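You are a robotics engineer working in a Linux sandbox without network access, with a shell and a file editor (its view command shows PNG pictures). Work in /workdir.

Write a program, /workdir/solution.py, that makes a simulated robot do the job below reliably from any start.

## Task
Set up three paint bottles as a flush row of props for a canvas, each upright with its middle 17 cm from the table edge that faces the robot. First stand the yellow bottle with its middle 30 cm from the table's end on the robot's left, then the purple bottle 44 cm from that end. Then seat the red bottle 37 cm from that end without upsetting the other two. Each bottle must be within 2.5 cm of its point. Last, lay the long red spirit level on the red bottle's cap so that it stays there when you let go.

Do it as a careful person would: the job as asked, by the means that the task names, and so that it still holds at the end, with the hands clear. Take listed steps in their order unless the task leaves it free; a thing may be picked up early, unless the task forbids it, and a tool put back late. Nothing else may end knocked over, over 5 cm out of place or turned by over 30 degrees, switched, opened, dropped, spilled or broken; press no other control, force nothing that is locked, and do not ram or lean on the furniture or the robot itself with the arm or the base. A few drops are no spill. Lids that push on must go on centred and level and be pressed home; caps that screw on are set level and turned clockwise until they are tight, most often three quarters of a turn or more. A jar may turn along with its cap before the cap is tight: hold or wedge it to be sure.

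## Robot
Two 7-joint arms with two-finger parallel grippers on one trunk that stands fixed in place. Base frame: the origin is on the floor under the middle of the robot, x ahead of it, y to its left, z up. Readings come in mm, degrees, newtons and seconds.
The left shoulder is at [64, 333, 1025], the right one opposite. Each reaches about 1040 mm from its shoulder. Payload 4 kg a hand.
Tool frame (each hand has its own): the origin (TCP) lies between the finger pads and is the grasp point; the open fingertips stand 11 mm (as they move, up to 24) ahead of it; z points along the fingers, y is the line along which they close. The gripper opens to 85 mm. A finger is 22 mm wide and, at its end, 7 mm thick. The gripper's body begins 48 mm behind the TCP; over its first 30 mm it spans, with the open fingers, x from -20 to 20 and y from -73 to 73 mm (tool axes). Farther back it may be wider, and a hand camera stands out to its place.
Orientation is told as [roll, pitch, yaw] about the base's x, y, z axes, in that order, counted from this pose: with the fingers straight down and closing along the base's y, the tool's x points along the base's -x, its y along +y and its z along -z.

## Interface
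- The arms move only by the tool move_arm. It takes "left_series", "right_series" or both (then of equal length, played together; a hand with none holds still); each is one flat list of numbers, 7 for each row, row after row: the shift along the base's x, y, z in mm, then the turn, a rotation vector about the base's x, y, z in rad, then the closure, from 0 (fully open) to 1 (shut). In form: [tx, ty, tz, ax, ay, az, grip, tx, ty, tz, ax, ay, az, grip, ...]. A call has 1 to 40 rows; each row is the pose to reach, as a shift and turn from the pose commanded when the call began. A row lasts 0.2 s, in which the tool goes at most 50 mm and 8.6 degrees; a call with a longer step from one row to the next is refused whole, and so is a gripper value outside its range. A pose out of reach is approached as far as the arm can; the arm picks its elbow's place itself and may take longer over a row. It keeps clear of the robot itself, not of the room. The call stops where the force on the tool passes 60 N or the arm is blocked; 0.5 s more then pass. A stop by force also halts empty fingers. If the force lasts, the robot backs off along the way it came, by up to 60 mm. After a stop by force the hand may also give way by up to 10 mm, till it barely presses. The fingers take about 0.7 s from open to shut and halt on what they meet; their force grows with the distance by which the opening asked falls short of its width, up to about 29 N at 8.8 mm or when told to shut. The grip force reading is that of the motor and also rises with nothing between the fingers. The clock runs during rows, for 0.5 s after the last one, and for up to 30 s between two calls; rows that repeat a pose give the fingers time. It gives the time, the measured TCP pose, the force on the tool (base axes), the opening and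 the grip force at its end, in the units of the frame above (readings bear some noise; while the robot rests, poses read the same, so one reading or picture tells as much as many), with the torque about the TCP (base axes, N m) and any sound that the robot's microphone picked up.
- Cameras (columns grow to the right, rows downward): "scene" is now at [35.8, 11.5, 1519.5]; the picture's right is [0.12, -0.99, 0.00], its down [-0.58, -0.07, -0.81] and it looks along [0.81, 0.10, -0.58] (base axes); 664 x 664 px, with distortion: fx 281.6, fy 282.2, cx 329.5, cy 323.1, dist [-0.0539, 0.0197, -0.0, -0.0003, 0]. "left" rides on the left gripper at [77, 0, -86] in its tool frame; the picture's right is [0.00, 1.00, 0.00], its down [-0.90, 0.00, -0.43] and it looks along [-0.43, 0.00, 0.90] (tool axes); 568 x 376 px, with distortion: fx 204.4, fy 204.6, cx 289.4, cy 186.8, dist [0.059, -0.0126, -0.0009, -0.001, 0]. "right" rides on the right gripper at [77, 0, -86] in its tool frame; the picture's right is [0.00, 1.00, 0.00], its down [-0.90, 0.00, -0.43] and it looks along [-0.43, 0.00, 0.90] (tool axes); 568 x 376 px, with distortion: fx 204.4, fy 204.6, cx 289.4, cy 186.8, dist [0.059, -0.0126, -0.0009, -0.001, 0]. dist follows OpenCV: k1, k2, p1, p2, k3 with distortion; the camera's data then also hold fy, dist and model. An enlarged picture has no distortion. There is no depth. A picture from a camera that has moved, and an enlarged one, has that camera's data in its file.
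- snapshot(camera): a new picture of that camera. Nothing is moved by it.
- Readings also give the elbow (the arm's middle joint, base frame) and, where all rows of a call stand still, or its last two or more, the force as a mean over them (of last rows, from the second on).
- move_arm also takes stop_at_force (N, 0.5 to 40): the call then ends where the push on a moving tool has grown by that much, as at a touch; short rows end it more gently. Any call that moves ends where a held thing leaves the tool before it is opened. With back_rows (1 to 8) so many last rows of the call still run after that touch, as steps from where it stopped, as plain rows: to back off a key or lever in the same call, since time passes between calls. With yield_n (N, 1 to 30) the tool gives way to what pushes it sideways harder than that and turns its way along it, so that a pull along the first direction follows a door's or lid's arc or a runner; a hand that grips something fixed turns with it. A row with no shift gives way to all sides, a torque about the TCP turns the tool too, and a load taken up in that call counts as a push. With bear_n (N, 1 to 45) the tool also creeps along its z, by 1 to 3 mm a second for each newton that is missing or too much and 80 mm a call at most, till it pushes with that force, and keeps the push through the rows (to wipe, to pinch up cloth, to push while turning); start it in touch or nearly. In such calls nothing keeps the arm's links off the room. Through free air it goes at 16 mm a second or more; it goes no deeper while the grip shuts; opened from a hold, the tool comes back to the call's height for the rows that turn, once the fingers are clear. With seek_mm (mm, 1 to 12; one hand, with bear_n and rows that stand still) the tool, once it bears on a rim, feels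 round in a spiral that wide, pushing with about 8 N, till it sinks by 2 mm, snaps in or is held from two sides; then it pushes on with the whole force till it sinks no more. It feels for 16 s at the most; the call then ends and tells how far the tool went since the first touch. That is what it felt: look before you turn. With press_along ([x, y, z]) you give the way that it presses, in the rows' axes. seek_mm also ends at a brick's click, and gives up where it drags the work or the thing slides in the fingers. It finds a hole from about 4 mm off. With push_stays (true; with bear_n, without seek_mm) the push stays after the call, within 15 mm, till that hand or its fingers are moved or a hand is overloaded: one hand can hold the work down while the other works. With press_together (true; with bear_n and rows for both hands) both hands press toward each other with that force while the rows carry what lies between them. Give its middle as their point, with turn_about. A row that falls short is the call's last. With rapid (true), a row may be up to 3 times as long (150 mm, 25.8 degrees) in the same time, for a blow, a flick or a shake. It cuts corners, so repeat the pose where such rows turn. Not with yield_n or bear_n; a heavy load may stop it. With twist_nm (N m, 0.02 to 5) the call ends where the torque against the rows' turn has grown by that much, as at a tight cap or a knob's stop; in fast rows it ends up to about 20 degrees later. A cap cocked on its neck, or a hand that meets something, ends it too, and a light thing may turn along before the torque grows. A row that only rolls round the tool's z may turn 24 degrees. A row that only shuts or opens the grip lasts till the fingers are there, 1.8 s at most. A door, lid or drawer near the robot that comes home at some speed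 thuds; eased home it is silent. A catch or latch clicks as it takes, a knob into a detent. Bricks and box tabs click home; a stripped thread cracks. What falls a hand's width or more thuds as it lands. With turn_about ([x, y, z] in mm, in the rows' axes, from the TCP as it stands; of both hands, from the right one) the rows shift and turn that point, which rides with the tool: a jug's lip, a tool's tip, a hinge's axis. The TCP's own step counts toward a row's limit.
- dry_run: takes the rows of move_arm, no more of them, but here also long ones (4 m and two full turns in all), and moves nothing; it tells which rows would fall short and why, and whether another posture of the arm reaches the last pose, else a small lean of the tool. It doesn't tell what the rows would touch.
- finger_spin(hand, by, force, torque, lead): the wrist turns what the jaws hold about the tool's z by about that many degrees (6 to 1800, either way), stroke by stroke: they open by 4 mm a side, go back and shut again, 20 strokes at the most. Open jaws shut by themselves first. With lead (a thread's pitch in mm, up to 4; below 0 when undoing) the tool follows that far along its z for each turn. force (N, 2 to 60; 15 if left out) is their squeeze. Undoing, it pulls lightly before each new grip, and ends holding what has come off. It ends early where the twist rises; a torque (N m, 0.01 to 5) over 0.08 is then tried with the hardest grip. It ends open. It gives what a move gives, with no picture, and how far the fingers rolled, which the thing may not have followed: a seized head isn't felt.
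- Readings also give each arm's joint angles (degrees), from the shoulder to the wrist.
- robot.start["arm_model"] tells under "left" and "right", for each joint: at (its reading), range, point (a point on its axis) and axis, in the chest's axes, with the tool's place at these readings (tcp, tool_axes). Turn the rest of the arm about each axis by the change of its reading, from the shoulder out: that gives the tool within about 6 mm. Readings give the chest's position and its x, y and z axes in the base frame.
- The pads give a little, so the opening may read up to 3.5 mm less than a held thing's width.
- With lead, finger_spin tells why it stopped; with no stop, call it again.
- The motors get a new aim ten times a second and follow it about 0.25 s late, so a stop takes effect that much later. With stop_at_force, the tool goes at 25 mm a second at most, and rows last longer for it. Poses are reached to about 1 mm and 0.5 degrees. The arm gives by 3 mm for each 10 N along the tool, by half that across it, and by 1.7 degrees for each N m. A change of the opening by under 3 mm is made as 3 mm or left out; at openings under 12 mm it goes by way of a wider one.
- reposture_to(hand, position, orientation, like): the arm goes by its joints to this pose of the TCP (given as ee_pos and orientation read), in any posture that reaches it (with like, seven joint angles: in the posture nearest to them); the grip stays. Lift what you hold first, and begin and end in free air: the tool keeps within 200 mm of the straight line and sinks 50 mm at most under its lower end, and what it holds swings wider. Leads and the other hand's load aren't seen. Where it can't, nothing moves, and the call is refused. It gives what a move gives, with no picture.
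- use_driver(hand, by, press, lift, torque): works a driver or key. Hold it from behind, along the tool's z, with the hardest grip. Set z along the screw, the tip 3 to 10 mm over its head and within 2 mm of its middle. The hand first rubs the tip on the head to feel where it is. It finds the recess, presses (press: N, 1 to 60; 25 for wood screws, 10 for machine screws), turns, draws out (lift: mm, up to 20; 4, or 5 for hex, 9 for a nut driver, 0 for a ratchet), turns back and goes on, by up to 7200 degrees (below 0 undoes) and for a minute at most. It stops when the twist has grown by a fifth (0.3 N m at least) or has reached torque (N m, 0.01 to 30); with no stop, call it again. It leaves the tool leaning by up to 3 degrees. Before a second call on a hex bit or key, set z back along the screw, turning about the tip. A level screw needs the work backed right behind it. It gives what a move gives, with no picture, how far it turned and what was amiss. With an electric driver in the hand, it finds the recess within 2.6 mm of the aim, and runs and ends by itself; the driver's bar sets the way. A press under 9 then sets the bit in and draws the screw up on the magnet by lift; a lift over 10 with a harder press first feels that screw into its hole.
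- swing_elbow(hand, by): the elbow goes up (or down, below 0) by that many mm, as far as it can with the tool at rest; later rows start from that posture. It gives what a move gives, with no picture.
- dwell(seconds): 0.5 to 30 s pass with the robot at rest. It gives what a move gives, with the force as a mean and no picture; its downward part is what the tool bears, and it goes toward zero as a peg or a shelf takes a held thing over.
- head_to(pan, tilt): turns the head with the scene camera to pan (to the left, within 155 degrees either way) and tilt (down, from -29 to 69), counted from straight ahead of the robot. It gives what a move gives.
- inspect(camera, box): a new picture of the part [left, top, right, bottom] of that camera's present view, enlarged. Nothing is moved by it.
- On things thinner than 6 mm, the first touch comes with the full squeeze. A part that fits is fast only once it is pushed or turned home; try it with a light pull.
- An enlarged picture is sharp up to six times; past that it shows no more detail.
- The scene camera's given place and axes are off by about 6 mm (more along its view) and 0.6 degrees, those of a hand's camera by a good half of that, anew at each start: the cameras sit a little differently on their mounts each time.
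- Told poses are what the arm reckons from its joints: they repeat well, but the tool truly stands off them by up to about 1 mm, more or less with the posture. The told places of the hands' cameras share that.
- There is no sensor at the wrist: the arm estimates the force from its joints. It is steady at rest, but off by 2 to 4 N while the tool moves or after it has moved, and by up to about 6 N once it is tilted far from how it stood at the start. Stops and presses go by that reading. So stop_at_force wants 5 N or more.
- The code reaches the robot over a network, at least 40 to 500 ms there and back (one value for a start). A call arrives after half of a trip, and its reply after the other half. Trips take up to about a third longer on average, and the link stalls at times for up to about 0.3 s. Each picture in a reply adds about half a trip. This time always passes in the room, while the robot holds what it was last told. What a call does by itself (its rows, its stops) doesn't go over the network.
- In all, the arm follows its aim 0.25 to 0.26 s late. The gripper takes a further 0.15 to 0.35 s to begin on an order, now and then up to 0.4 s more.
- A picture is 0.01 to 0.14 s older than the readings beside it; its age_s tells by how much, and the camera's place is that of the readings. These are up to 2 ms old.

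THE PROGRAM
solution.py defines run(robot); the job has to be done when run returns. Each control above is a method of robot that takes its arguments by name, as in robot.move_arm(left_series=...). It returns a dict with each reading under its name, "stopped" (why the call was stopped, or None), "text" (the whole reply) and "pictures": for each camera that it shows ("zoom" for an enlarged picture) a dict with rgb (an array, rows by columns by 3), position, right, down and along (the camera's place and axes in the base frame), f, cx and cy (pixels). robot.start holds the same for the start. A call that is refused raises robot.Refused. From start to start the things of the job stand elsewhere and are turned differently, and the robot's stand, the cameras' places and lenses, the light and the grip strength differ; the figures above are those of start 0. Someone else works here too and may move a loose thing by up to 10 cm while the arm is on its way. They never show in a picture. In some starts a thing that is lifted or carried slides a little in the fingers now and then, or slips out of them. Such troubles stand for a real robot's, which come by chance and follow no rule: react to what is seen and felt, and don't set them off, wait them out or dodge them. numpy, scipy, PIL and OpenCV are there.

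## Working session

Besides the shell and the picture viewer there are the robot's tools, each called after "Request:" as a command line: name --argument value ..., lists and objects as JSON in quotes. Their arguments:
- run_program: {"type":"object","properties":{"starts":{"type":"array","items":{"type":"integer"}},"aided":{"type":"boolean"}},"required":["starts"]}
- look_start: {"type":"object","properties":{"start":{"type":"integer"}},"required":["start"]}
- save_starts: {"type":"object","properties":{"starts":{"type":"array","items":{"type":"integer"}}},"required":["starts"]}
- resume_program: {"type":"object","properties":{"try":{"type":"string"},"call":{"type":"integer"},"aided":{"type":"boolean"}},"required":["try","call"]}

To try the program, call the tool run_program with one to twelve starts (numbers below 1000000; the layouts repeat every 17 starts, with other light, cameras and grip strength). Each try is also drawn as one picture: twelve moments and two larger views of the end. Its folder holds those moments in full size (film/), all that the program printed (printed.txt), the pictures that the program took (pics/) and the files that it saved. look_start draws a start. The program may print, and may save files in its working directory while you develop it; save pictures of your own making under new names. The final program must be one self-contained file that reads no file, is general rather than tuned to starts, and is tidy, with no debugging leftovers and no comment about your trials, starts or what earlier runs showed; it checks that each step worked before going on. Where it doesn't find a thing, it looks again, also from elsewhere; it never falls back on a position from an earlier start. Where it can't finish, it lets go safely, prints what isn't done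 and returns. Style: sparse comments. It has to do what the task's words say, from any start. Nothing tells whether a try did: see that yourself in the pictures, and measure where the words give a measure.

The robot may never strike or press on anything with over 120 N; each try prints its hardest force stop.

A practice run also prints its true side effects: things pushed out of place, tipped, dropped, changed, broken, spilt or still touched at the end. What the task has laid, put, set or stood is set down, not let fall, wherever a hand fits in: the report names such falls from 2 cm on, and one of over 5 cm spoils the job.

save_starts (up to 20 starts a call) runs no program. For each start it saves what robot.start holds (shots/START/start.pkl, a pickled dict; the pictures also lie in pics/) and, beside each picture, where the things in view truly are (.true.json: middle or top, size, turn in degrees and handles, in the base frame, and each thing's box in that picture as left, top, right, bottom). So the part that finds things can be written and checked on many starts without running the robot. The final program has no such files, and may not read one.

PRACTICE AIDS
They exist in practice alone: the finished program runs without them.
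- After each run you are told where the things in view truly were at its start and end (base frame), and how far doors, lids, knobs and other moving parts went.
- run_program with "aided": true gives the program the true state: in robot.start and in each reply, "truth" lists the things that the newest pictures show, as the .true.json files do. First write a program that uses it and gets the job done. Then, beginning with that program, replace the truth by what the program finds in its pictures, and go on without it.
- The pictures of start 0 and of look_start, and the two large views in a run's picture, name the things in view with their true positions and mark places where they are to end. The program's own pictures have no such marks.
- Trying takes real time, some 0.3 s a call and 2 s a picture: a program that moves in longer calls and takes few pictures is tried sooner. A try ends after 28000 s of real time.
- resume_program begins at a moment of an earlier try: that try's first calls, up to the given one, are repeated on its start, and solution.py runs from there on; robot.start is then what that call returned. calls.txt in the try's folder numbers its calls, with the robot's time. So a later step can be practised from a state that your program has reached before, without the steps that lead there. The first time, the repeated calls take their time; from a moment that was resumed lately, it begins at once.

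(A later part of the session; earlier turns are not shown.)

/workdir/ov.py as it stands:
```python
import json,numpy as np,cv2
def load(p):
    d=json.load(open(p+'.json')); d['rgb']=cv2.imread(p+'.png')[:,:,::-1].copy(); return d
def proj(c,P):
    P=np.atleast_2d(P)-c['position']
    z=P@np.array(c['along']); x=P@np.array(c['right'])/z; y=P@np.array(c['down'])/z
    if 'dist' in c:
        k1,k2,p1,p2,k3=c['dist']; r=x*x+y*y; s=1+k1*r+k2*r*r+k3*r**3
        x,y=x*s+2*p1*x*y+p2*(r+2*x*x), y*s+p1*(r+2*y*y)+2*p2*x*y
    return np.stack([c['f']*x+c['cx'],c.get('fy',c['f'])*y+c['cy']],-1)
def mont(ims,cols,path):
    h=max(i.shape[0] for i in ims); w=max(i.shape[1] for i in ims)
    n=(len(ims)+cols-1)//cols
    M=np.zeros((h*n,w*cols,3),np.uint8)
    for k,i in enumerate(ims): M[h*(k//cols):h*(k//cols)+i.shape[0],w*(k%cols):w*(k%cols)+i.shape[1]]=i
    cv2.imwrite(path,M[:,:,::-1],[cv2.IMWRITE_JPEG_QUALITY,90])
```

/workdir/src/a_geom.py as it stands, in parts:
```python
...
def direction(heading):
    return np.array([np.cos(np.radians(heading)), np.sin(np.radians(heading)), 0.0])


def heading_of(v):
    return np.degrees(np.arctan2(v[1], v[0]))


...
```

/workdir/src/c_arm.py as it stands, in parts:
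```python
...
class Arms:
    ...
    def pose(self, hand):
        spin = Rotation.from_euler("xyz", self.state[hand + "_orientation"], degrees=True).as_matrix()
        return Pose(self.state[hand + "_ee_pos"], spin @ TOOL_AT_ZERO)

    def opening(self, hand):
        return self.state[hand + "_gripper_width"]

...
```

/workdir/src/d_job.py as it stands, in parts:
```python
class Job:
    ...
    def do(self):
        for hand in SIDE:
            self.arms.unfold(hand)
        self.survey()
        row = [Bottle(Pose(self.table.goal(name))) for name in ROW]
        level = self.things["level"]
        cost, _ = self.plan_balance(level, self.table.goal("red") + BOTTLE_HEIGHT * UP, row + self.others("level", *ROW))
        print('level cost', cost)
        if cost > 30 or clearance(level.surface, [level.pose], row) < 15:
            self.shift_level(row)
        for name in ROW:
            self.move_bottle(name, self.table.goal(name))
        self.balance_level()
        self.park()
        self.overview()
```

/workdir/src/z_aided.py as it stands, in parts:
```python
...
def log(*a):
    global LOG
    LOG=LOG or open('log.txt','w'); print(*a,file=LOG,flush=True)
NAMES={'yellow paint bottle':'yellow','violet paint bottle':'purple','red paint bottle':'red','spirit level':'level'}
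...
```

Request:
run_program --starts '[1,2,4,5,6,7,9,13,15,16]' --aided true

```text
start 1: the program ran to its end; ended at 144 s after 88 calls; force stops 0; side effects: none; picture: runs/005_start1/film.png
truly, at the start (base frame, mm): yellow paint bottle middle [675.0, 270.0, 961.0], turned -90.0 degrees; island front edge top [655.0, -310.0, 900.0], turned -90.0 degrees; violet paint bottle middle [658.0, -175.0, 961.0], turned -157.0 degrees; red paint bottle middle [875.0, -9.0, 961.0], turned 17.0 degrees; spirit level middle [561.0, -45.0, 926.0], turned -87.0 degrees; lid middle [875.0, -9.0, 1018.0], turned 17.0 degrees; lid middle [658.0, -175.0, 1018.0], turned -157.0 degrees
truly, at the end (base frame, mm): yellow paint bottle middle [700.0, 124.0, 961.0], turned -93.0 degrees; island front edge top [655.0, -310.0, 900.0], turned -90.0 degrees; violet paint bottle middle [701.0, -23.0, 961.0], turned -158.0 degrees; red paint bottle middle [701.0, 50.0, 961.0], turned -10.0 degrees; spirit level middle [701.0, 49.0, 1052.0], turned 0.0 degrees; lid middle [701.0, 50.0, 1018.0], turned -10.0 degrees
truly, parts that move: left island drawer slides from 0 (shut) to 400 (open) mm: 0 at the start, 0 to 0 on the way, 0 at the end
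level cost 9.60367194102468

start 2: the program ran to its end; ended at 161 s after 81 calls; force stops 0; side effects: none; picture: runs/005_start2/film.png
truly, at the start (base frame, mm): yellow paint bottle middle [664.0, 220.0, 961.0], turned -90.0 degrees; island front edge top [655.0, -360.0, 900.0], turned -90.0 degrees; violet paint bottle middle [623.0, -241.0, 961.0], turned -100.0 degrees; red paint bottle middle [862.0, 24.0, 961.0], turned 65.0 degrees; spirit level middle [554.0, 0.0, 926.0], turned -90.0 degrees; lid middle [862.0, 24.0, 1018.0], turned 65.0 degrees; lid middle [623.0, -241.0, 1018.0], turned -100.0 degrees
truly, at the end (base frame, mm): yellow paint bottle middle [700.0, 73.0, 961.0], turned -90.0 degrees; island front edge top [655.0, -360.0, 900.0], turned -90.0 degrees; violet paint bottle middle [700.0, -73.0, 961.0], turned -98.0 degrees; red paint bottle middle [701.0, -1.0, 961.0], turned 46.0 degrees; spirit level middle [555.0, 1.0, 926.0], turned -90.0 degrees; lid middle [701.0, -1.0, 1018.0], turned 46.0 degrees; lid middle [700.0, 73.0, 1018.0], turned -90.0 degrees; lid middle [700.0, -73.0, 1018.0], turned -98.0 degrees; left island drawer middle [745.0, -10.0, 755.0], slid to 0.0 (shut 0.0, open 400.0); plastic cup middle [824.0, 222.0, 947.0], turned -90.0 degrees; lid middle [764.0, -320.0, 1018.0], turned -90.0 degrees; green paint bottle middle [764.0, -320.0, 961.0], turned -90.0 degrees; lid middle [829.0, 320.0, 1018.0], turned -47.0 degrees; blue paint bottle middle [829.0, 320.0, 961.0], turned -47.0 degrees; plastic cup middle [934.0, 225.0, 947.0], turned -90.0 degrees; stick tray middle [950.0, -175.0, 909.0], turned -87.0 degrees
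truly, parts that move: left island drawer slides from 0 (shut) to 400 (open) mm: 0 at the start, 0 to 0 on the way, 0 at the end
level cost 9.691270693188669
TROUBLE it slipped out of the fingers

start 4: the program ran to its end; ended at 201 s after 107 calls; force stops 0; side effects: none; picture: runs/005_start4/film.png
truly, at the start (base frame, mm): yellow paint bottle middle [744.0, 220.0, 961.0], turned -90.0 degrees; island front edge top [655.0, -360.0, 900.0], turned -90.0 degrees; violet paint bottle middle [680.0, -181.0, 961.0], turned -122.0 degrees; red paint bottle middle [868.0, 6.0, 961.0], turned -37.0 degrees; spirit level middle [746.0, 144.0, 926.0], turned 0.0 degrees; lid middle [868.0, 6.0, 1018.0], turned -37.0 degrees; lid middle [680.0, -181.0, 1018.0], turned -122.0 degrees
truly, at the end (base frame, mm): yellow paint bottle middle [701.0, 74.0, 961.0], turned -91.0 degrees; island front edge top [655.0, -360.0, 900.0], turned -90.0 degrees; violet paint bottle middle [700.0, -74.0, 961.0], turned -124.0 degrees; red paint bottle middle [701.0, 1.0, 961.0], turned -60.0 degrees; spirit level middle [701.0, 0.0, 1052.0], turned 0.0 degrees; lid middle [701.0, 1.0, 1018.0], turned -60.0 degrees
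truly, parts that move: left island drawer slides from 0 (shut) to 400 (open) mm: 0 at the start, 0 to 0 on the way, 0 at the end
level cost 43.377949042430274

start 5: the program ran to its end; ended at 147 s after 86 calls; force stops 0; side effects: none; picture: runs/005_start5/film.png
truly, at the start (base frame, mm): yellow paint bottle middle [615.0, 270.0, 961.0], turned -90.0 degrees; island front edge top [605.0, -310.0, 900.0], turned -90.0 degrees; violet paint bottle middle [591.0, -110.0, 961.0], turned 71.0 degrees; red paint bottle middle [791.0, -2.0, 961.0], turned 76.0 degrees; spirit level middle [505.0, 50.0, 926.0], turned -90.0 degrees; lid middle [791.0, -2.0, 1018.0], turned 76.0 degrees; lid middle [591.0, -110.0, 1018.0], turned 71.0 degrees; lid middle [715.0, -270.0, 1018.0], turned -90.0 degrees; green paint bottle middle [715.0, -270.0, 961.0], turned -90.0 degrees
truly, at the end (base frame, mm): yellow paint bottle middle [651.0, 124.0, 961.0], turned -93.0 degrees; island front edge top [605.0, -310.0, 900.0], turned -90.0 degrees; violet paint bottle middle [651.0, -24.0, 961.0], turned 62.0 degrees; red paint bottle middle [652.0, 51.0, 961.0], turned 103.0 degrees; spirit level middle [652.0, 51.0, 1052.0], turned 0.0 degrees; lid middle [652.0, 51.0, 1018.0], turned 103.0 degrees; green rag middle [814.0, -654.0, 1007.0], its own corners [[902.0, -640.0, 911.0], [722.0, -657.0, 922.0], [739.0, -658.0, 962.0], [868.0, -683.0, 988.0]], 10% lying open
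truly, parts that move: left island drawer slides from 0 (shut) to 400 (open) mm: 0 at the start, 0 to 0 on the way, 0 at the end
level cost 9.11236977996046

start 6: the program ran to its end; ended at 78 s after 46 calls; force stops 0; side effects: bottle violet is still touched; bottle violet/cap is still touched; picture: runs/005_start6/film.png
truly, at the start (base frame, mm): yellow paint bottle middle [653.0, 270.0, 961.0], turned -90.0 degrees; island front edge top [555.0, -310.0, 900.0], turned -90.0 degrees; violet paint bottle middle [649.0, -206.0, 961.0], turned 93.0 degrees; red paint bottle middle [868.0, 28.0, 961.0], turned -8.0 degrees; spirit level middle [493.0, 251.0, 926.0], turned -78.0 degrees; lid middle [868.0, 28.0, 1018.0], turned -8.0 degrees; lid middle [649.0, -206.0, 1018.0], turned 93.0 degrees; lid middle [753.0, -270.0, 1018.0], turned -90.0 degrees
truly, at the end (base frame, mm): yellow paint bottle middle [608.0, 146.0, 961.0], turned -86.0 degrees; island front edge top [555.0, -310.0, 900.0], turned -90.0 degrees; violet paint bottle middle [603.0, -30.0, 964.0], turned 92.0 degrees; red paint bottle middle [868.0, 28.0, 961.0], turned -8.0 degrees; spirit level middle [493.0, 251.0, 926.0], turned -78.0 degrees; lid middle [868.0, 28.0, 1018.0], turned -8.0 degrees; lid middle [602.0, -15.0, 1019.0], turned 92.0 degrees; lid middle [608.0, 146.0, 1018.0], turned -86.0 degrees; left island drawer middle [645.0, 40.0, 755.0], slid to 0.0 (shut 0.0, open 400.0); stick tray middle [850.0, -125.0, 909.0], turned -87.0 degrees; green paint bottle middle [753.0, -270.0, 961.0], turned -90.0 degrees; plastic cup middle [813.0, 272.0, 947.0], turned -90.0 degrees; plastic cup middle [923.0, 275.0, 947.0], turned -90.0 degrees
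truly, parts that move: rag box flap turns from 0 (shut) to 88 (open) degrees: 0 at the start, 0 to 0 on the way, 0 at the end; left island drawer slides from 0 (shut) to 400 (open) mm: 0 at the start, 0 to 0 on the way, 0 at the end
level cost 8.912158637091267
TROUBLE stopped in row 1 (right hand): the held thing left the tool; the commanded pose is now the measured one

start 7: the program ran to its end; ended at 155 s after 89 calls; force stops 0; side effects: none; picture: runs/005_start7/film.png
truly, at the start (base frame, mm): yellow paint bottle middle [650.0, 240.0, 961.0], turned -90.0 degrees; island front edge top [605.0, -310.0, 900.0], turned -90.0 degrees; violet paint bottle middle [607.0, -212.0, 961.0], turned 179.0 degrees; red paint bottle middle [830.0, 17.0, 961.0], turned -102.0 degrees; spirit level middle [520.0, -18.0, 926.0], turned -91.0 degrees; lid middle [830.0, 17.0, 1018.0], turned -102.0 degrees; lid middle [607.0, -212.0, 1018.0], turned 179.0 degrees
truly, at the end (base frame, mm): yellow paint bottle middle [651.0, 123.0, 961.0], turned -90.0 degrees; island front edge top [605.0, -310.0, 900.0], turned -90.0 degrees; violet paint bottle middle [650.0, -25.0, 961.0], turned -180.0 degrees; red paint bottle middle [650.0, 51.0, 961.0], turned -78.0 degrees; spirit level middle [651.0, 51.0, 1052.0], turned 180.0 degrees; lid middle [650.0, 51.0, 1018.0], turned -78.0 degrees; green rag middle [814.0, -654.0, 1007.0], its own corners [[902.0, -640.0, 911.0], [722.0, -657.0, 922.0], [739.0, -658.0, 962.0], [868.0, -683.0, 988.0]], 10% lying open
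truly, parts that move: left island drawer slides from 0 (shut) to 400 (open) mm: 0 at the start, 0 to 0 on the way, 0 at the end
level cost 9.215105837133951

start 9: the program ran to its end; ended at 136 s after 88 calls; force stops 0; side effects: none; picture: runs/005_start9/film.png
truly, at the start (base frame, mm): yellow paint bottle middle [753.0, 220.0, 961.0], turned -90.0 degrees; island front edge top [655.0, -360.0, 900.0], turned -90.0 degrees; violet paint bottle middle [678.0, -202.0, 961.0], turned 170.0 degrees; red paint bottle middle [975.0, 20.0, 961.0], turned -111.0 degrees; spirit level middle [577.0, 59.0, 926.0], turned -99.0 degrees; lid middle [975.0, 20.0, 1018.0], turned -111.0 degrees; lid middle [678.0, -202.0, 1018.0], turned 170.0 degrees; lid middle [753.0, 220.0, 1018.0], turned -90.0 degrees
truly, at the end (base frame, mm): yellow paint bottle middle [701.0, 73.0, 961.0], turned -92.0 degrees; island front edge top [655.0, -360.0, 900.0], turned -90.0 degrees; violet paint bottle middle [700.0, -73.0, 961.0], turned 171.0 degrees; red paint bottle middle [700.0, 0.0, 961.0], turned -131.0 degrees; spirit level middle [700.0, 1.0, 1052.0], turned -180.0 degrees; lid middle [700.0, 0.0, 1018.0], turned -131.0 degrees
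truly, parts that move: left island drawer slides from 0 (shut) to 400 (open) mm: 0 at the start, 0 to 0 on the way, 0 at the end
level cost 9.406110818053058

start 13: the program ran to its end; ended at 119 s after 77 calls; force stops 0; side effects: bottle red/cap is still touched; picture: runs/005_start13/film.png
truly, at the start (base frame, mm): yellow paint bottle middle [682.0, 220.0, 961.0], turned -90.0 degrees; island front edge top [605.0, -360.0, 900.0], turned -90.0 degrees; violet paint bottle middle [696.0, -139.0, 961.0], turned -164.0 degrees; red paint bottle middle [906.0, 66.0, 961.0], turned 83.0 degrees; spirit level middle [572.0, 0.0, 926.0], turned -90.0 degrees; lid middle [906.0, 66.0, 1018.0], turned 83.0 degrees; lid middle [696.0, -139.0, 1018.0], turned -164.0 degrees; lid middle [782.0, -320.0, 1018.0], turned -90.0 degrees; green paint bottle middle [782.0, -320.0, 961.0], turned -90.0 degrees
truly, at the end (base frame, mm): yellow paint bottle middle [650.0, 75.0, 961.0], turned -87.0 degrees; island front edge top [605.0, -360.0, 900.0], turned -90.0 degrees; violet paint bottle middle [651.0, -75.0, 961.0], turned -169.0 degrees; red paint bottle middle [907.0, 66.0, 962.0], turned 82.0 degrees; spirit level middle [535.0, -1.0, 926.0], turned -90.0 degrees; lid middle [907.0, 66.0, 1019.0], turned 82.0 degrees; plastic cup middle [952.0, 225.0, 947.0], turned -90.0 degrees; plastic cup middle [842.0, 222.0, 947.0], turned -90.0 degrees; lid middle [1052.0, 240.0, 983.0], turned -50.0 degrees; lid middle [650.0, 75.0, 1018.0], turned -87.0 degrees; silicone oil bottle middle [1052.0, 240.0, 944.0], turned -50.0 degrees; lid middle [847.0, 320.0, 1018.0], turned -47.0 degrees; lid middle [922.0, 328.0, 1018.0], turned -37.0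 degrees; lid middle [997.0, 322.0, 1018.0], turned -32.0 degrees; stick tray middle [900.0, -175.0, 909.0], turned -87.0 degrees; blue paint bottle middle [847.0, 320.0, 961.0], turned -47.0 degrees
truly, parts that move: left island drawer slides from 0 (shut) to 400 (open) mm: 0 at the start, 0 to 0 on the way, 0 at the end
level cost inf
TROUBLE it slipped out of the fingers

start 15: the program ran to its end; ended at 152 s after 86 calls; force stops 0; side effects: none; picture: runs/005_start15/film.png
truly, at the start (base frame, mm): yellow paint bottle middle [562.0, 270.0, 961.0], turned -90.0 degrees; island front edge top [555.0, -310.0, 900.0], turned -90.0 degrees; violet paint bottle middle [633.0, -115.0, 961.0], turned -103.0 degrees; red paint bottle middle [742.0, 54.0, 961.0], turned -116.0 degrees; spirit level middle [491.0, -39.0, 926.0], turned 96.0 degrees; lid middle [742.0, 54.0, 1018.0], turned -116.0 degrees; lid middle [633.0, -115.0, 1018.0], turned -103.0 degrees; lid middle [662.0, -270.0, 1018.0], turned -90.0 degrees; green paint bottle middle [662.0, -270.0, 961.0], turned -90.0 degrees; lid middle [562.0, 270.0, 1018.0], turned -90.0 degrees
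truly, at the end (base frame, mm): yellow paint bottle middle [600.0, 124.0, 961.0], turned -93.0 degrees; island front edge top [555.0, -310.0, 900.0], turned -90.0 degrees; violet paint bottle middle [600.0, -25.0, 961.0], turned -109.0 degrees; red paint bottle middle [600.0, 50.0, 961.0], turned -115.0 degrees; spirit level middle [601.0, 50.0, 1052.0], turned -180.0 degrees; lid middle [600.0, 50.0, 1018.0], turned -115.0 degrees; green rag middle [764.0, -654.0, 1007.0], its own corners [[852.0, -640.0, 911.0], [672.0, -657.0, 922.0], [689.0, -658.0, 962.0], [818.0, -683.0, 988.0]], 10% lying open; lid middle [727.0, 370.0, 1018.0], turned -47.0 degrees; rag box flap middle [821.0, -737.0, 1112.0], turned to 0.0 degrees (shut 0.0, open 88.0); cardboard rag box middle [760.0, -737.0, 986.0], turned -90.0 degrees; lid middle [662.0, -270.0, 1018.0], turned -90.0 degrees; used large cup middle [806.0, -530.0, 960.0], turned -90.0 degrees; blue paint bottle middle [727.0, 370.0, 961.0], turned -47.0 degrees
truly, parts that move: rag box flap turns from 0 (shut) to 88 (open) degrees: 0 at the start, 0 to 0 on the way, 0 at the end; left island drawer slides from 0 (shut) to 400 (open) mm: 0 at the start, 0 to 0 on the way, 0 at the end
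level cost 8.569254705088085

start 16: the program ran to its end; ended at 175 s after 97 calls; force stops 0; side effects: none; picture: runs/005_start16/film.png
truly, at the start (base frame, mm): yellow paint bottle middle [708.0, 220.0, 961.0], turned -90.0 degrees; island front edge top [605.0, -360.0, 900.0], turned -90.0 degrees; violet paint bottle middle [671.0, -292.0, 961.0], turned -15.0 degrees; red paint bottle middle [911.0, -13.0, 961.0], turned -160.0 degrees; spirit level middle [598.0, 0.0, 926.0], turned -90.0 degrees; lid middle [911.0, -13.0, 1018.0], turned -160.0 degrees; lid middle [671.0, -292.0, 1018.0], turned -15.0 degrees; lid middle [808.0, -320.0, 1018.0], turned -90.0 degrees
truly, at the end (base frame, mm): yellow paint bottle middle [651.0, 73.0, 961.0], turned -92.0 degrees; island front edge top [605.0, -360.0, 900.0], turned -90.0 degrees; violet paint bottle middle [651.0, -74.0, 961.0], turned -6.0 degrees; red paint bottle middle [650.0, 0.0, 961.0], turned 180.0 degrees; spirit level middle [535.0, 0.0, 926.0], turned -90.0 degrees; lid middle [650.0, 0.0, 1018.0], turned 180.0 degrees; lid middle [651.0, 73.0, 1018.0], turned -92.0 degrees; lid middle [651.0, -74.0, 1018.0], turned -6.0 degrees; left island drawer middle [695.0, -10.0, 755.0], slid to 0.0 (shut 0.0, open 400.0); plastic cup middle [868.0, 222.0, 947.0], turned -90.0 degrees; lid middle [808.0, -320.0, 1018.0], turned -90.0 degrees; stick tray middle [900.0, -175.0, 909.0], turned -87.0 degrees; green paint bottle middle [808.0, -320.0, 961.0], turned -90.0 degrees; green rag middle [814.0, -704.0, 1007.0], its own corners [[902.0, -690.0, 911.0], [722.0, -707.0, 922.0], [739.0, -708.0, 962.0], [868.0, -733.0, 988.0]], 10% lying open
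truly, parts that move: left island drawer slides from 0 (shut) to 400 (open) mm: 0 at the start, 0 to 0 on the way, 0 at the end
level cost inf
TROUBLE it slipped out of the fingers
```

```bash
cd /workdir; for s in 2 13 16; do echo "=== $s"; tail -n 14 runs/005_start$s/log.txt | cut -c1-230 | sed 's/ F \[[^]]*\] J \[[^]]*\]//'; done; echo === 6;  sed -n '/held\|^1[5-9] /,$p' runs/005_start6/log.txt | cut -c1-230 | sed 's/ J \[[^]]*\]//' | grep -v "^2[6-9]\|^3[0-3]"
```

```text
=== 2
63 move_arm right 127.0 [623.6, 0.2, 1045.8] [0.1, 50.0, 179.7] w 56.7  []
65 move_arm right 129.5 [623.2, -0.4, 1140.3] [0.0, 50.0, 179.6] w 56.7  []
66 move_arm right 134.8 [440.4, -599.5, 1209.7] [0.0, 25.2, 160.1] w 56.7  []
67 move_arm left 140.1 [554.1, 46.6, 1139.8] [0.0, 27.7, 90.1] w 73.2  []
68 move_arm left 142.3 [553.7, 47.3, 1025.3] [0.1, 28.3, 90.2] w 73.2  []
69 move_arm left 143.8 [553.7, 47.3, 1025.5] [0.0, 28.3, 90.1] w 85.2  []
71 move_arm left 146.3 [553.7, 47.4, 1025.4] [0.0, 28.3, 90.1] w 42.3  []
72 move_arm left 148.5 [554.1, 25.2, 985.7] [0.1, 27.8, 90.1] w 42.3  []
74 move_arm left 151.4 [554.1, 0.3, 936.9] [0.1, 27.8, 90.1] w 42.3  []
75 move_arm left 152.9 [554.2, 0.1, 936.9] [0.0, 28.2, 89.6] w 21.9  []
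77 move_arm left 155.6 [553.6, 0.6, 1018.9] [0.0, 28.2, 89.6] w 0.0 stopped in row 5 (left hand): the held thing left the tool; the commanded pose is now the measured one []
      T level [555.0, 1.0, 926.0] -90.0 0
78 dwell left 158.5 [553.6, 0.6, 1018.9] [0.0, 28.3, 89.6] w 0.0  []
80 head_to left 160.6 [553.6, 0.5, 1018.9] [0.0, 28.3, 89.6] w 0.0  []
=== 13
61 move_arm right 99.0 [584.4, -88.4, 1056.3] [-0.3, 42.0, -168.4] w 73.1  []
63 move_arm right 101.9 [584.2, -88.7, 1139.6] [-0.3, 41.9, -168.5] w 73.1  []
64 move_arm right 104.7 [832.8, 31.6, 1139.4] [0.5, 53.9, -154.7] w 73.1  []
65 move_arm right 106.2 [833.0, 32.4, 1039.3] [-0.3, 54.1, -155.4] w 73.1  []
66 move_arm right 107.6 [833.0, 32.5, 1040.8] [-0.3, 54.1, -155.4] w 85.3  []
68 move_arm right 109.2 [862.8, 45.3, 1015.1] [0.2, 54.2, -154.4] w 85.3  []
70 move_arm right 111.3 [901.4, 64.3, 984.4] [0.1, 54.0, -155.0] w 85.3  []
71 move_arm right 113.2 [901.1, 64.1, 985.1] [0.1, 54.0, -155.0] w 47.6  []
      T red [906.0, 66.0, 962.0] 83.0 0
73 move_arm right 115.0 [901.5, 64.2, 1047.3] [-0.2, 53.7, -155.2] w 33.1 stopped in row 5 (right hand): the held thing left the tool; the commanded pose is now the measured one []
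      T red [906.0, 67.0, 961.0] 82.0 0
74 dwell left 117.6 [439.7, 599.8, 1209.5] [0.0, 25.0, -160.1] w 73.7  []
      T red [907.0, 66.0, 962.0] 82.0 0
76 head_to left 118.8 [439.6, 599.8, 1209.5] [0.0, 25.0, -160.1] w 73.7  []
=== 16
      T red [650.0, 0.0, 961.0] 180.0 0
79 move_arm right 143.8 [574.3, -1.8, 1046.7] [-0.5, 50.1, -179.7] w 57.0  []
81 move_arm right 146.0 [574.3, -1.6, 1140.2] [-0.5, 50.1, -179.8] w 57.0  []
82 move_arm right 151.4 [440.0, -600.2, 1209.3] [0.0, 25.3, 160.2] w 57.0  []
83 move_arm left 156.5 [534.7, 46.4, 1139.6] [0.3, 27.9, 90.3] w 73.3  []
84 move_arm left 158.6 [535.3, 48.1, 1025.2] [-0.2, 28.0, 89.7] w 73.3  []
85 move_arm left 160.0 [535.3, 48.1, 1025.5] [-0.2, 28.0, 89.7] w 85.1  []
87 move_arm left 162.5 [535.3, 47.8, 1025.5] [-0.2, 28.0, 89.8] w 41.9  []
88 move_arm left 164.5 [534.7, 25.3, 985.5] [-0.1, 28.0, 89.7] w 41.9  []
90 move_arm left 167.0 [535.3, 0.3, 937.1] [0.0, 28.0, 90.2] w 41.9  []
91 move_arm left 168.5 [535.3, 0.4, 937.4] [-0.1, 28.0, 90.2] w 22.1  []
93 move_arm left 170.6 [535.5, 0.3, 1036.9] [-0.2, 28.0, 90.2] w 0.0 stopped in row 6 (left hand): the held thing left the tool; the commanded pose is now the measured one []
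94 dwell left 173.4 [535.5, 0.2, 1036.4] [-0.1, 28.0, 90.2] w 0.0  []
96 head_to left 175.0 [535.5, 0.2, 1036.4] [0.0, 28.0, 90.2] w 0.0  []
=== 6
15 move_arm left 33.6 [648.9, 270.7, 985.2] [0.2, 42.3, 174.5] w 85.2 F [-1.2, -2.6, 0.2]  []
16 move_arm left 35.7 [648.6, 270.4, 985.2] [0.1, 42.3, 174.4] w 47.5 F [-1.4, -3.0, 0.2]  []
      T yellow [653.0, 270.0, 962.0] -90.0 0
18 move_arm left 37.1 [648.5, 270.7, 1003.6] [0.2, 42.3, 174.5] w 47.5 F [-0.5, -2.5, -3.7]  []
      T yellow [653.0, 271.0, 980.0] -90.0 0
19 move_arm left 40.2 [596.5, 125.7, 1006.6] [-0.6, 42.2, 169.3] w 48.0 F [1.1, 2.7, 4.0]  []
      T yellow [604.0, 130.0, 964.0] -88.0 15
21 move_arm left 41.7 [596.3, 125.2, 1006.6] [-0.7, 42.1, 169.2] w 48.5 F [0.2, 0.9, 2.5] stopped in row 3 (left hand): the force on the tool changed by as much as was asked; the commanded pose now 
22 move_arm left 43.0 [596.4, 124.0, 1006.7] [0.0, 42.1, 169.7] w 56.0 F [0.8, 0.0, 1.6]  []
      T yellow [607.0, 131.0, 964.0] -88.0 13
23 move_arm left 44.2 [596.4, 124.1, 1006.7] [0.0, 42.1, 169.7] w 72.8 F [0.9, 0.1, 1.5]  []
      T yellow [607.0, 139.0, 963.0] -88.0 7
24 move_arm left 46.9 [533.2, 136.5, 1076.8] [-0.4, 41.6, 169.3] w 72.8 F [-0.5, -0.7, 1.0]  []
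      T yellow [608.0, 146.0, 961.0] -86.0 0
34 move_arm right 62.7 [645.5, -207.3, 984.1] [0.2, 42.1, -168.2] w 85.2 F [1.6, -0.6, 1.3]  []
35 move_arm right 64.9 [645.4, -207.1, 984.2] [0.1, 42.1, -168.2] w 47.2 F [1.7, -0.5, 1.4]  []
      T purple [649.0, -206.0, 962.0] 93.0 0
37 move_arm right 66.2 [645.3, -206.9, 1003.6] [0.2, 42.1, -168.2] w 47.2 F [0.3, 1.6, -4.3]  []
      T purple [649.0, -206.0, 981.0] 93.0 0
38 move_arm right 69.3 [597.3, -26.7, 1008.5] [1.0, 42.0, -164.9] w 46.8 F [2.2, -1.8, 5.3]  []
      T purple [602.0, -31.0, 964.0] 91.0 15
39 move_arm right 70.2 [597.2, -27.0, 1008.5] [0.7, 42.3, -164.8] w 46.8 F [1.9, -3.9, 12.2]  []
40 move_arm right 71.0 [597.9, -26.8, 1008.1] [0.3, 42.6, -165.0] w 47.2 F [1.3, -5.6, 16.4]  []
      T purple [603.0, -31.0, 964.0] 92.0 15
41 move_arm right 72.6 [598.1, -25.5, 1008.2] [0.3, 42.1, -165.1] w 47.2 F [0.4, 1.8, 2.9] stopped in row 1 (right hand): the held thing left the tool; the commanded pose is now the measured one []
      T purple [603.0, -30.0, 964.0] 92.0 14
42 dwell left 73.8 [440.5, 599.5, 1210.5] [-0.2, 24.8, -160.2] w 72.8 F [0.5, 0.5, 0.2]  []
43 dwell left 76.5 [440.5, 599.6, 1210.4] [-0.2, 24.8, -160.2] w 72.8 F [0.5, 0.5, 0.2]  []
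45 head_to left 77.9 [440.5, 599.6, 1210.4] [-0.2, 24.8, -160.2] w 72.8 F [0.4, 0.5, 0.2]  []
```

```bash
cd /workdir; python3 -c "
from ov import *; import pickle,glob
def L(s,pat): return [pickle.load(open(f,'rb')) for f in sorted(glob.glob(f'runs/005_start{s}/v*{pat}*.pkl'))]
ims=[d['pic']['rgb'] for d in L(6,'survey')+L(6,'pre_yellow')[1:]+L(6,'held_yellow')+L(6,'look')[:1]+L(6,'pre_purple')[1:]+L(6,'held_purple')+L(7,'pre_red')[1:]+L(7,'held_red')[1:]+L(7,'look')[2:3]+L(7,'held_level')[1:3]+L(7,'look')[3:4]]
mont(ims,3,'v/a.jpg')"
```

```text
(no output)
```

View /workdir/v/a.jpg

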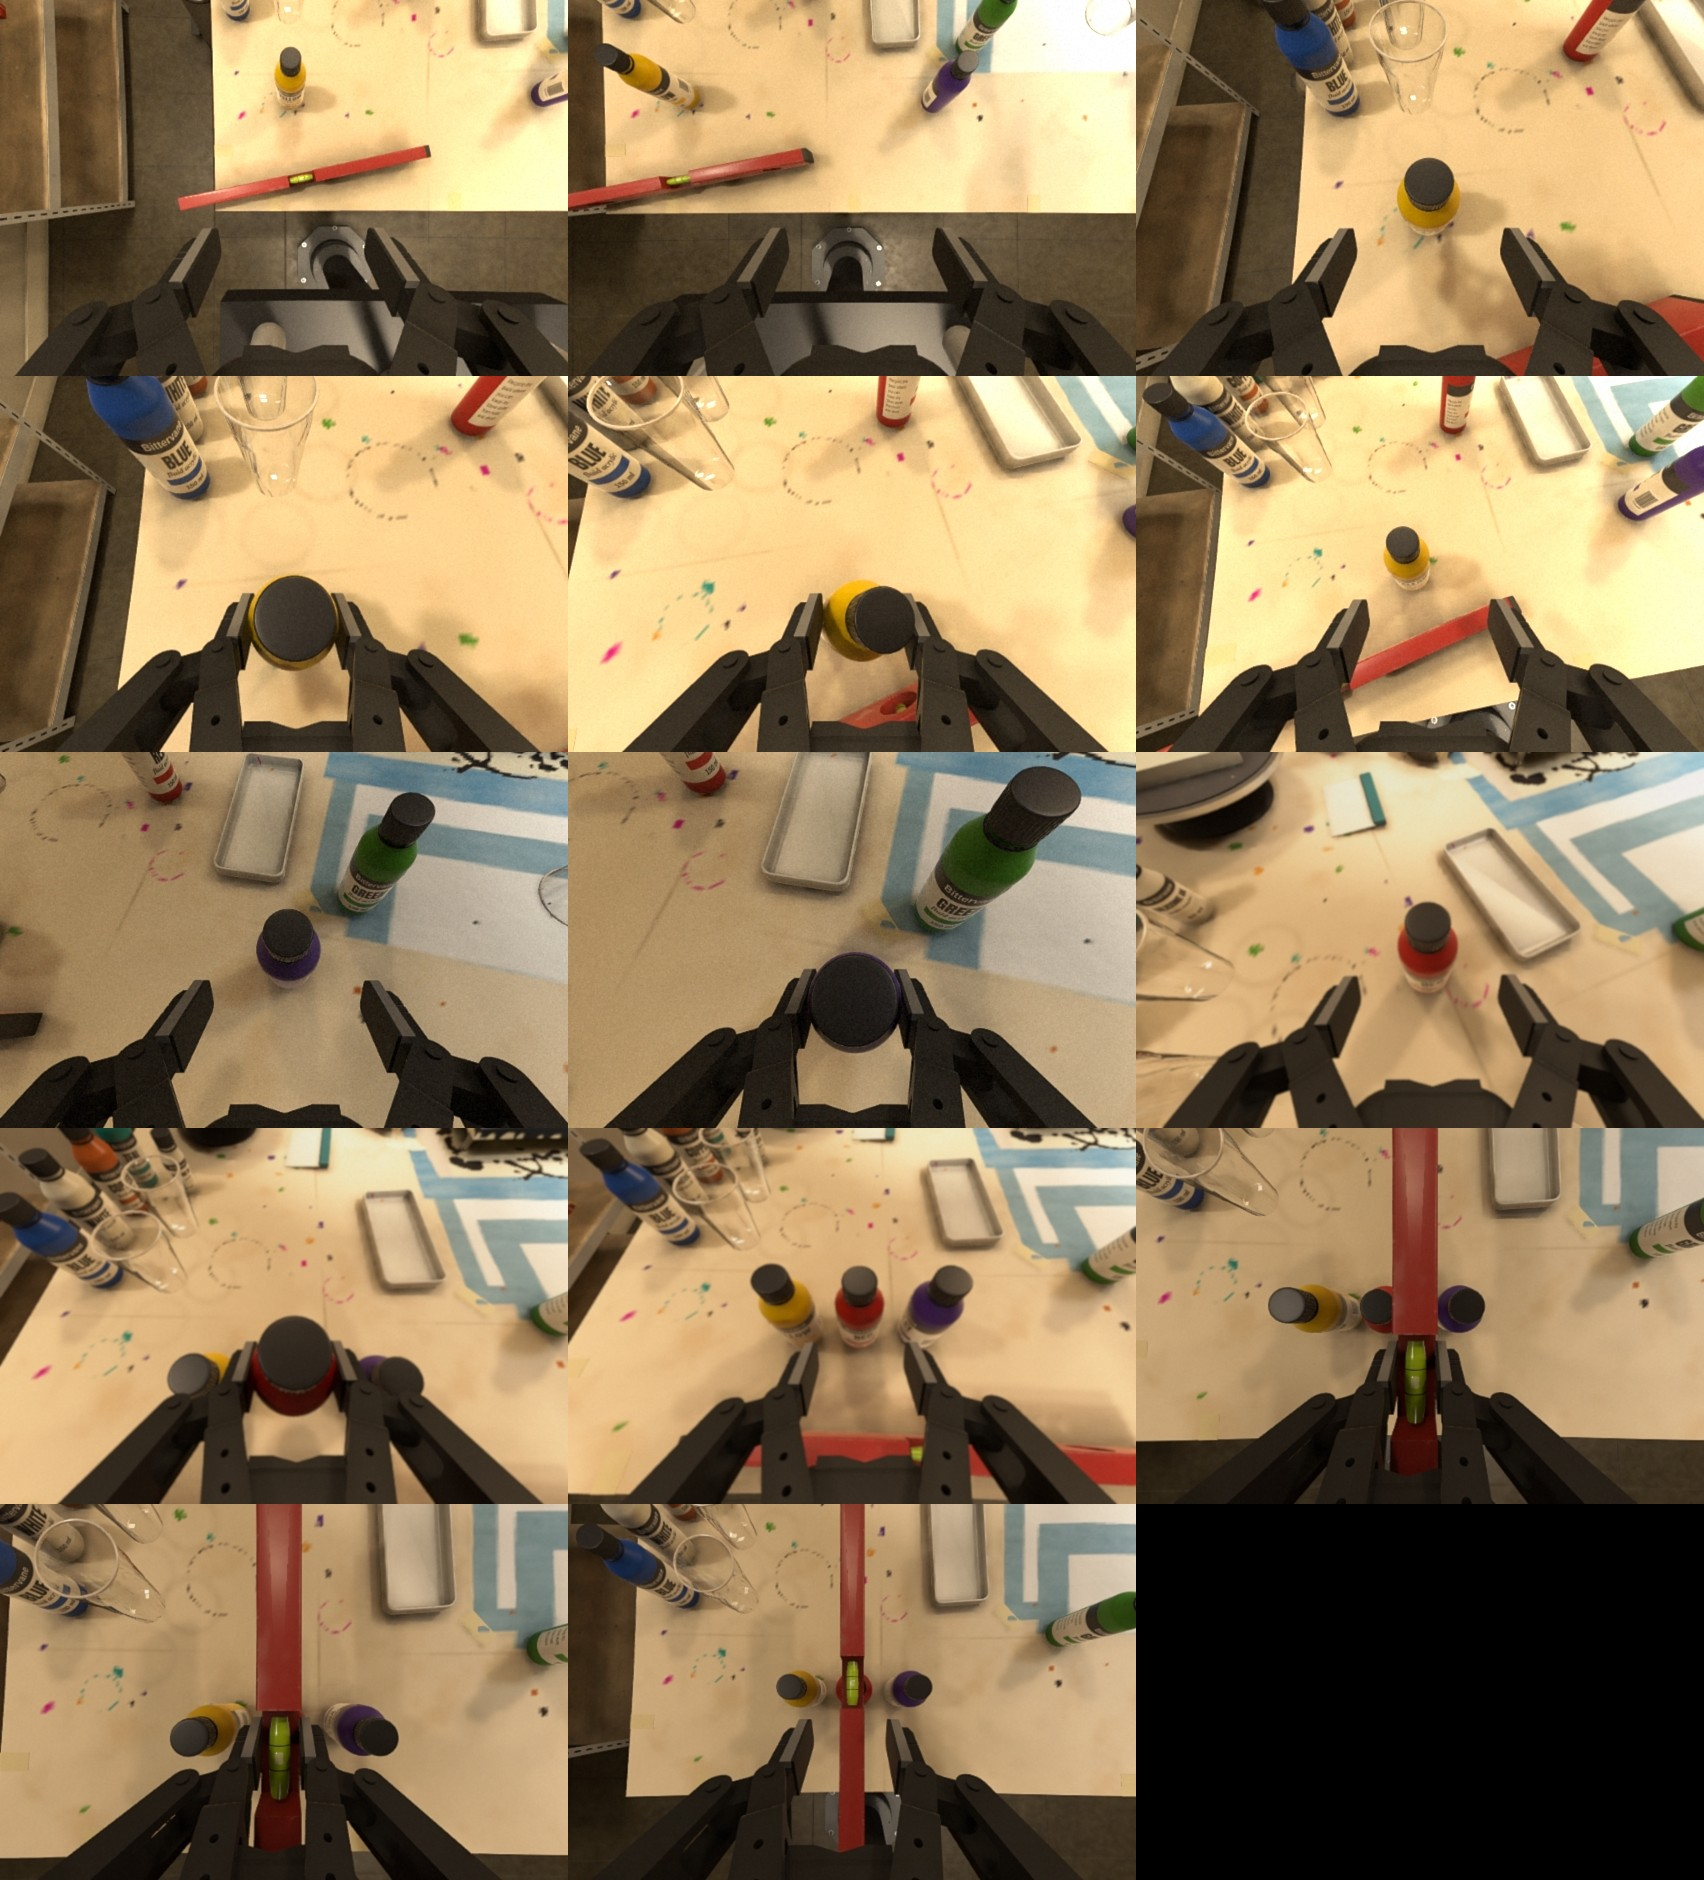

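```bash
cd /workdir; cat > src/z_trace.py <<'EOF'
BOTTLE_GRIP_HEIGHT=72.0
_carry=Job.carry
Job.carry=lambda s,h,n,g,e,lifts:_carry(s,h,n,g,e,(55,75,100,145) if n!='level' else lifts)
_play=Arms.play
def play(s,hand,poses,**o):
    if not s.held[hand] or o: return _play(s,hand,poses,**o)
    for k in range(0,len(poses),3):
        st=_play(s,hand,poses[k:k+3])
        for t in s.robot.truth:
            if t['name'] in NAMES and np.linalg.norm(t['centre']-s.pose(hand).p)<60:
                d=t['centre']-s.pose(hand).p; f=direction(heading_of(s.pose(hand).axes[:,1])+90)
                log('REL',NAMES[t['name']],s.state['clock'],'z',round(s.pose(hand).p[2]),'fwd %.0f side %.0f up %.0f'%(d@f,d@s.pose(hand).axes[:,1],d[2]),'tilt',t['tilt'],'w',s.opening(hand))
        if st: return st
Arms.play=play
EOF
sed -i 's/if cost > 30 or/if cost > 45 or/' src/d_job.py
cat src/a_geom.py src/c_arm.py src/d_job.py src/z_aided.py src/z_trace.py > solution.py
```

```text
(no output)
```

Request:
run_program --starts '[6,8,14]' --aided true

```text
start 6: the program ran to its end; ended at 165 s after 106 calls; force stops 0; side effects: bottle yellow tipped; bottle red tipped; level is still touched; level was dropped, not set down; picture: runs/006_start6/film.png
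truly, at the start (base frame, mm): yellow paint bottle middle [653.0, 270.0, 961.0], turned -90.0 degrees; island front edge top [555.0, -310.0, 900.0], turned -90.0 degrees; violet paint bottle middle [649.0, -206.0, 961.0], turned 93.0 degrees; red paint bottle middle [868.0, 28.0, 961.0], turned -8.0 degrees; spirit level middle [493.0, 251.0, 926.0], turned -78.0 degrees; lid middle [868.0, 28.0, 1018.0], turned -8.0 degrees; lid middle [649.0, -206.0, 1018.0], turned 93.0 degrees; lid middle [753.0, -270.0, 1018.0], turned -90.0 degrees
truly, at the end (base frame, mm): yellow paint bottle middle [642.0, 203.0, 924.0], turned -13.0 degrees; island front edge top [555.0, -310.0, 900.0], turned -90.0 degrees; violet paint bottle middle [600.0, -23.0, 961.0], turned 92.0 degrees; red paint bottle middle [683.0, 50.0, 924.0], turned -76.0 degrees; spirit level middle [331.0, 46.0, 858.0], turned 7.0 degrees; lid middle [738.0, 65.0, 924.0], turned -76.0 degrees; lid middle [600.0, -23.0, 1018.0], turned 92.0 degrees; lid middle [654.0, 259.0, 924.0], turned -13.0 degrees; plastic cup middle [813.0, 272.0, 947.0], turned -90.0 degrees; left island drawer middle [645.0, 40.0, 755.0], slid to 0.0 (shut 0.0, open 400.0); lid middle [818.0, 370.0, 1018.0], turned -47.0 degrees; green rag middle [764.0, -654.0, 1007.0], its own corners [[852.0, -640.0, 911.0], [672.0, -657.0, 922.0], [689.0, -658.0, 962.0], [818.0, -683.0, 988.0]], 10% lying open; blue paint bottle middle [818.0, 370.0, 961.0], turned -47.0 degrees; rag box flap middle [821.0, -737.0, 1112.0], turned to 0.0 degrees (shut 0.0, open 88.0); cardboard rag box middle [760.0, -737.0, 986.0], turned -90.0 degrees; stick tray middle [850.0, -125.0, 909.0], turned -87.0 degrees
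truly, parts that move: rag box flap turns from 0 (shut) to 88 (open) degrees: 0 at the start, 0 to 0 on the way, 0 at the end; left island drawer slides from 0 (shut) to 400 (open) mm: 0 at the start, 0 to 0 on the way, 0 at the end
level cost 8.912158637091267
TROUBLE it slipped out of the fingers

start 8: the program ran to its end; ended at 191 s after 119 calls; force stops 0; side effects: none; picture: runs/006_start8/film.png
truly, at the start (base frame, mm): yellow paint bottle middle [749.0, 220.0, 961.0], turned -90.0 degrees; island front edge top [655.0, -360.0, 900.0], turned -90.0 degrees; violet paint bottle middle [711.0, -235.0, 961.0], turned 81.0 degrees; red paint bottle middle [931.0, -7.0, 961.0], turned -93.0 degrees; spirit level middle [598.0, 49.0, 926.0], turned -87.0 degrees; lid middle [931.0, -7.0, 1018.0], turned -93.0 degrees; lid middle [749.0, 220.0, 1018.0], turned -90.0 degrees; lid middle [711.0, -235.0, 1018.0], turned 81.0 degrees
truly, at the end (base frame, mm): yellow paint bottle middle [701.0, 73.0, 961.0], turned -91.0 degrees; island front edge top [655.0, -360.0, 900.0], turned -90.0 degrees; violet paint bottle middle [700.0, -74.0, 961.0], turned 83.0 degrees; red paint bottle middle [700.0, 0.0, 961.0], turned -113.0 degrees; spirit level middle [700.0, 1.0, 1052.0], turned 0.0 degrees; lid middle [700.0, 0.0, 1018.0], turned -113.0 degrees
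truly, parts that move: left island drawer slides from 0 (shut) to 400 (open) mm: 0 at the start, 0 to 0 on the way, 0 at the end
level cost 10.031085361969653

start 14: the program ran to its end; ended at 136 s after 96 calls; force stops 0; side effects: none; picture: runs/006_start14/film.png
truly, at the start (base frame, mm): yellow paint bottle middle [598.0, 220.0, 961.0], turned -90.0 degrees; island front edge top [605.0, -360.0, 900.0], turned -90.0 degrees; violet paint bottle middle [597.0, -166.0, 961.0], turned 42.0 degrees; red paint bottle middle [815.0, -43.0, 961.0], turned 16.0 degrees; spirit level middle [512.0, 89.0, 926.0], turned 88.0 degrees; lid middle [815.0, -43.0, 1018.0], turned 16.0 degrees; lid middle [598.0, 220.0, 1018.0], turned -90.0 degrees; lid middle [597.0, -166.0, 1018.0], turned 42.0 degrees; lid middle [763.0, 320.0, 1018.0], turned -47.0 degrees; plastic cup middle [758.0, 222.0, 947.0], turned -90.0 degrees; blue paint bottle middle [763.0, 320.0, 961.0], turned -46.0 degrees; lid middle [698.0, -320.0, 1018.0], turned -90.0 degrees
truly, at the end (base frame, mm): yellow paint bottle middle [649.0, 71.0, 961.0], turned -87.0 degrees; island front edge top [605.0, -360.0, 900.0], turned -90.0 degrees; violet paint bottle middle [650.0, -74.0, 961.0], turned 37.0 degrees; red paint bottle middle [649.0, 0.0, 961.0], turned -17.0 degrees; spirit level middle [514.0, 89.0, 926.0], turned 88.0 degrees; lid middle [649.0, 0.0, 1018.0], turned -17.0 degrees; lid middle [649.0, 71.0, 1018.0], turned -87.0 degrees; lid middle [650.0, -74.0, 1018.0], turned 37.0 degrees; plastic cup middle [758.0, 222.0, 947.0], turned -90.0 degrees; left island drawer middle [695.0, -9.0, 755.0], slid to 0.0 (shut 0.0, open 400.0); blue paint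 bottle middle [763.0, 320.0, 961.0], turned -46.0 degrees; lid middle [763.0, 320.0, 1018.0], turned -47.0 degrees; plastic cup middle [868.0, 225.0, 947.0], turned -90.0 degrees; white paint bottle middle [838.0, 328.0, 961.0], turned -37.0 degrees; lid middle [838.0, 328.0, 1018.0], turned -37.0 degrees; green paint bottle middle [698.0, -320.0, 961.0], turned -90.0 degrees
truly, parts that move: left island drawer slides from 0 (shut) to 400 (open) mm: 0 at the start, 0 to 0 on the way, 0 at the end
level cost 9.174635925844107
TROUBLE it slipped out of the fingers
```

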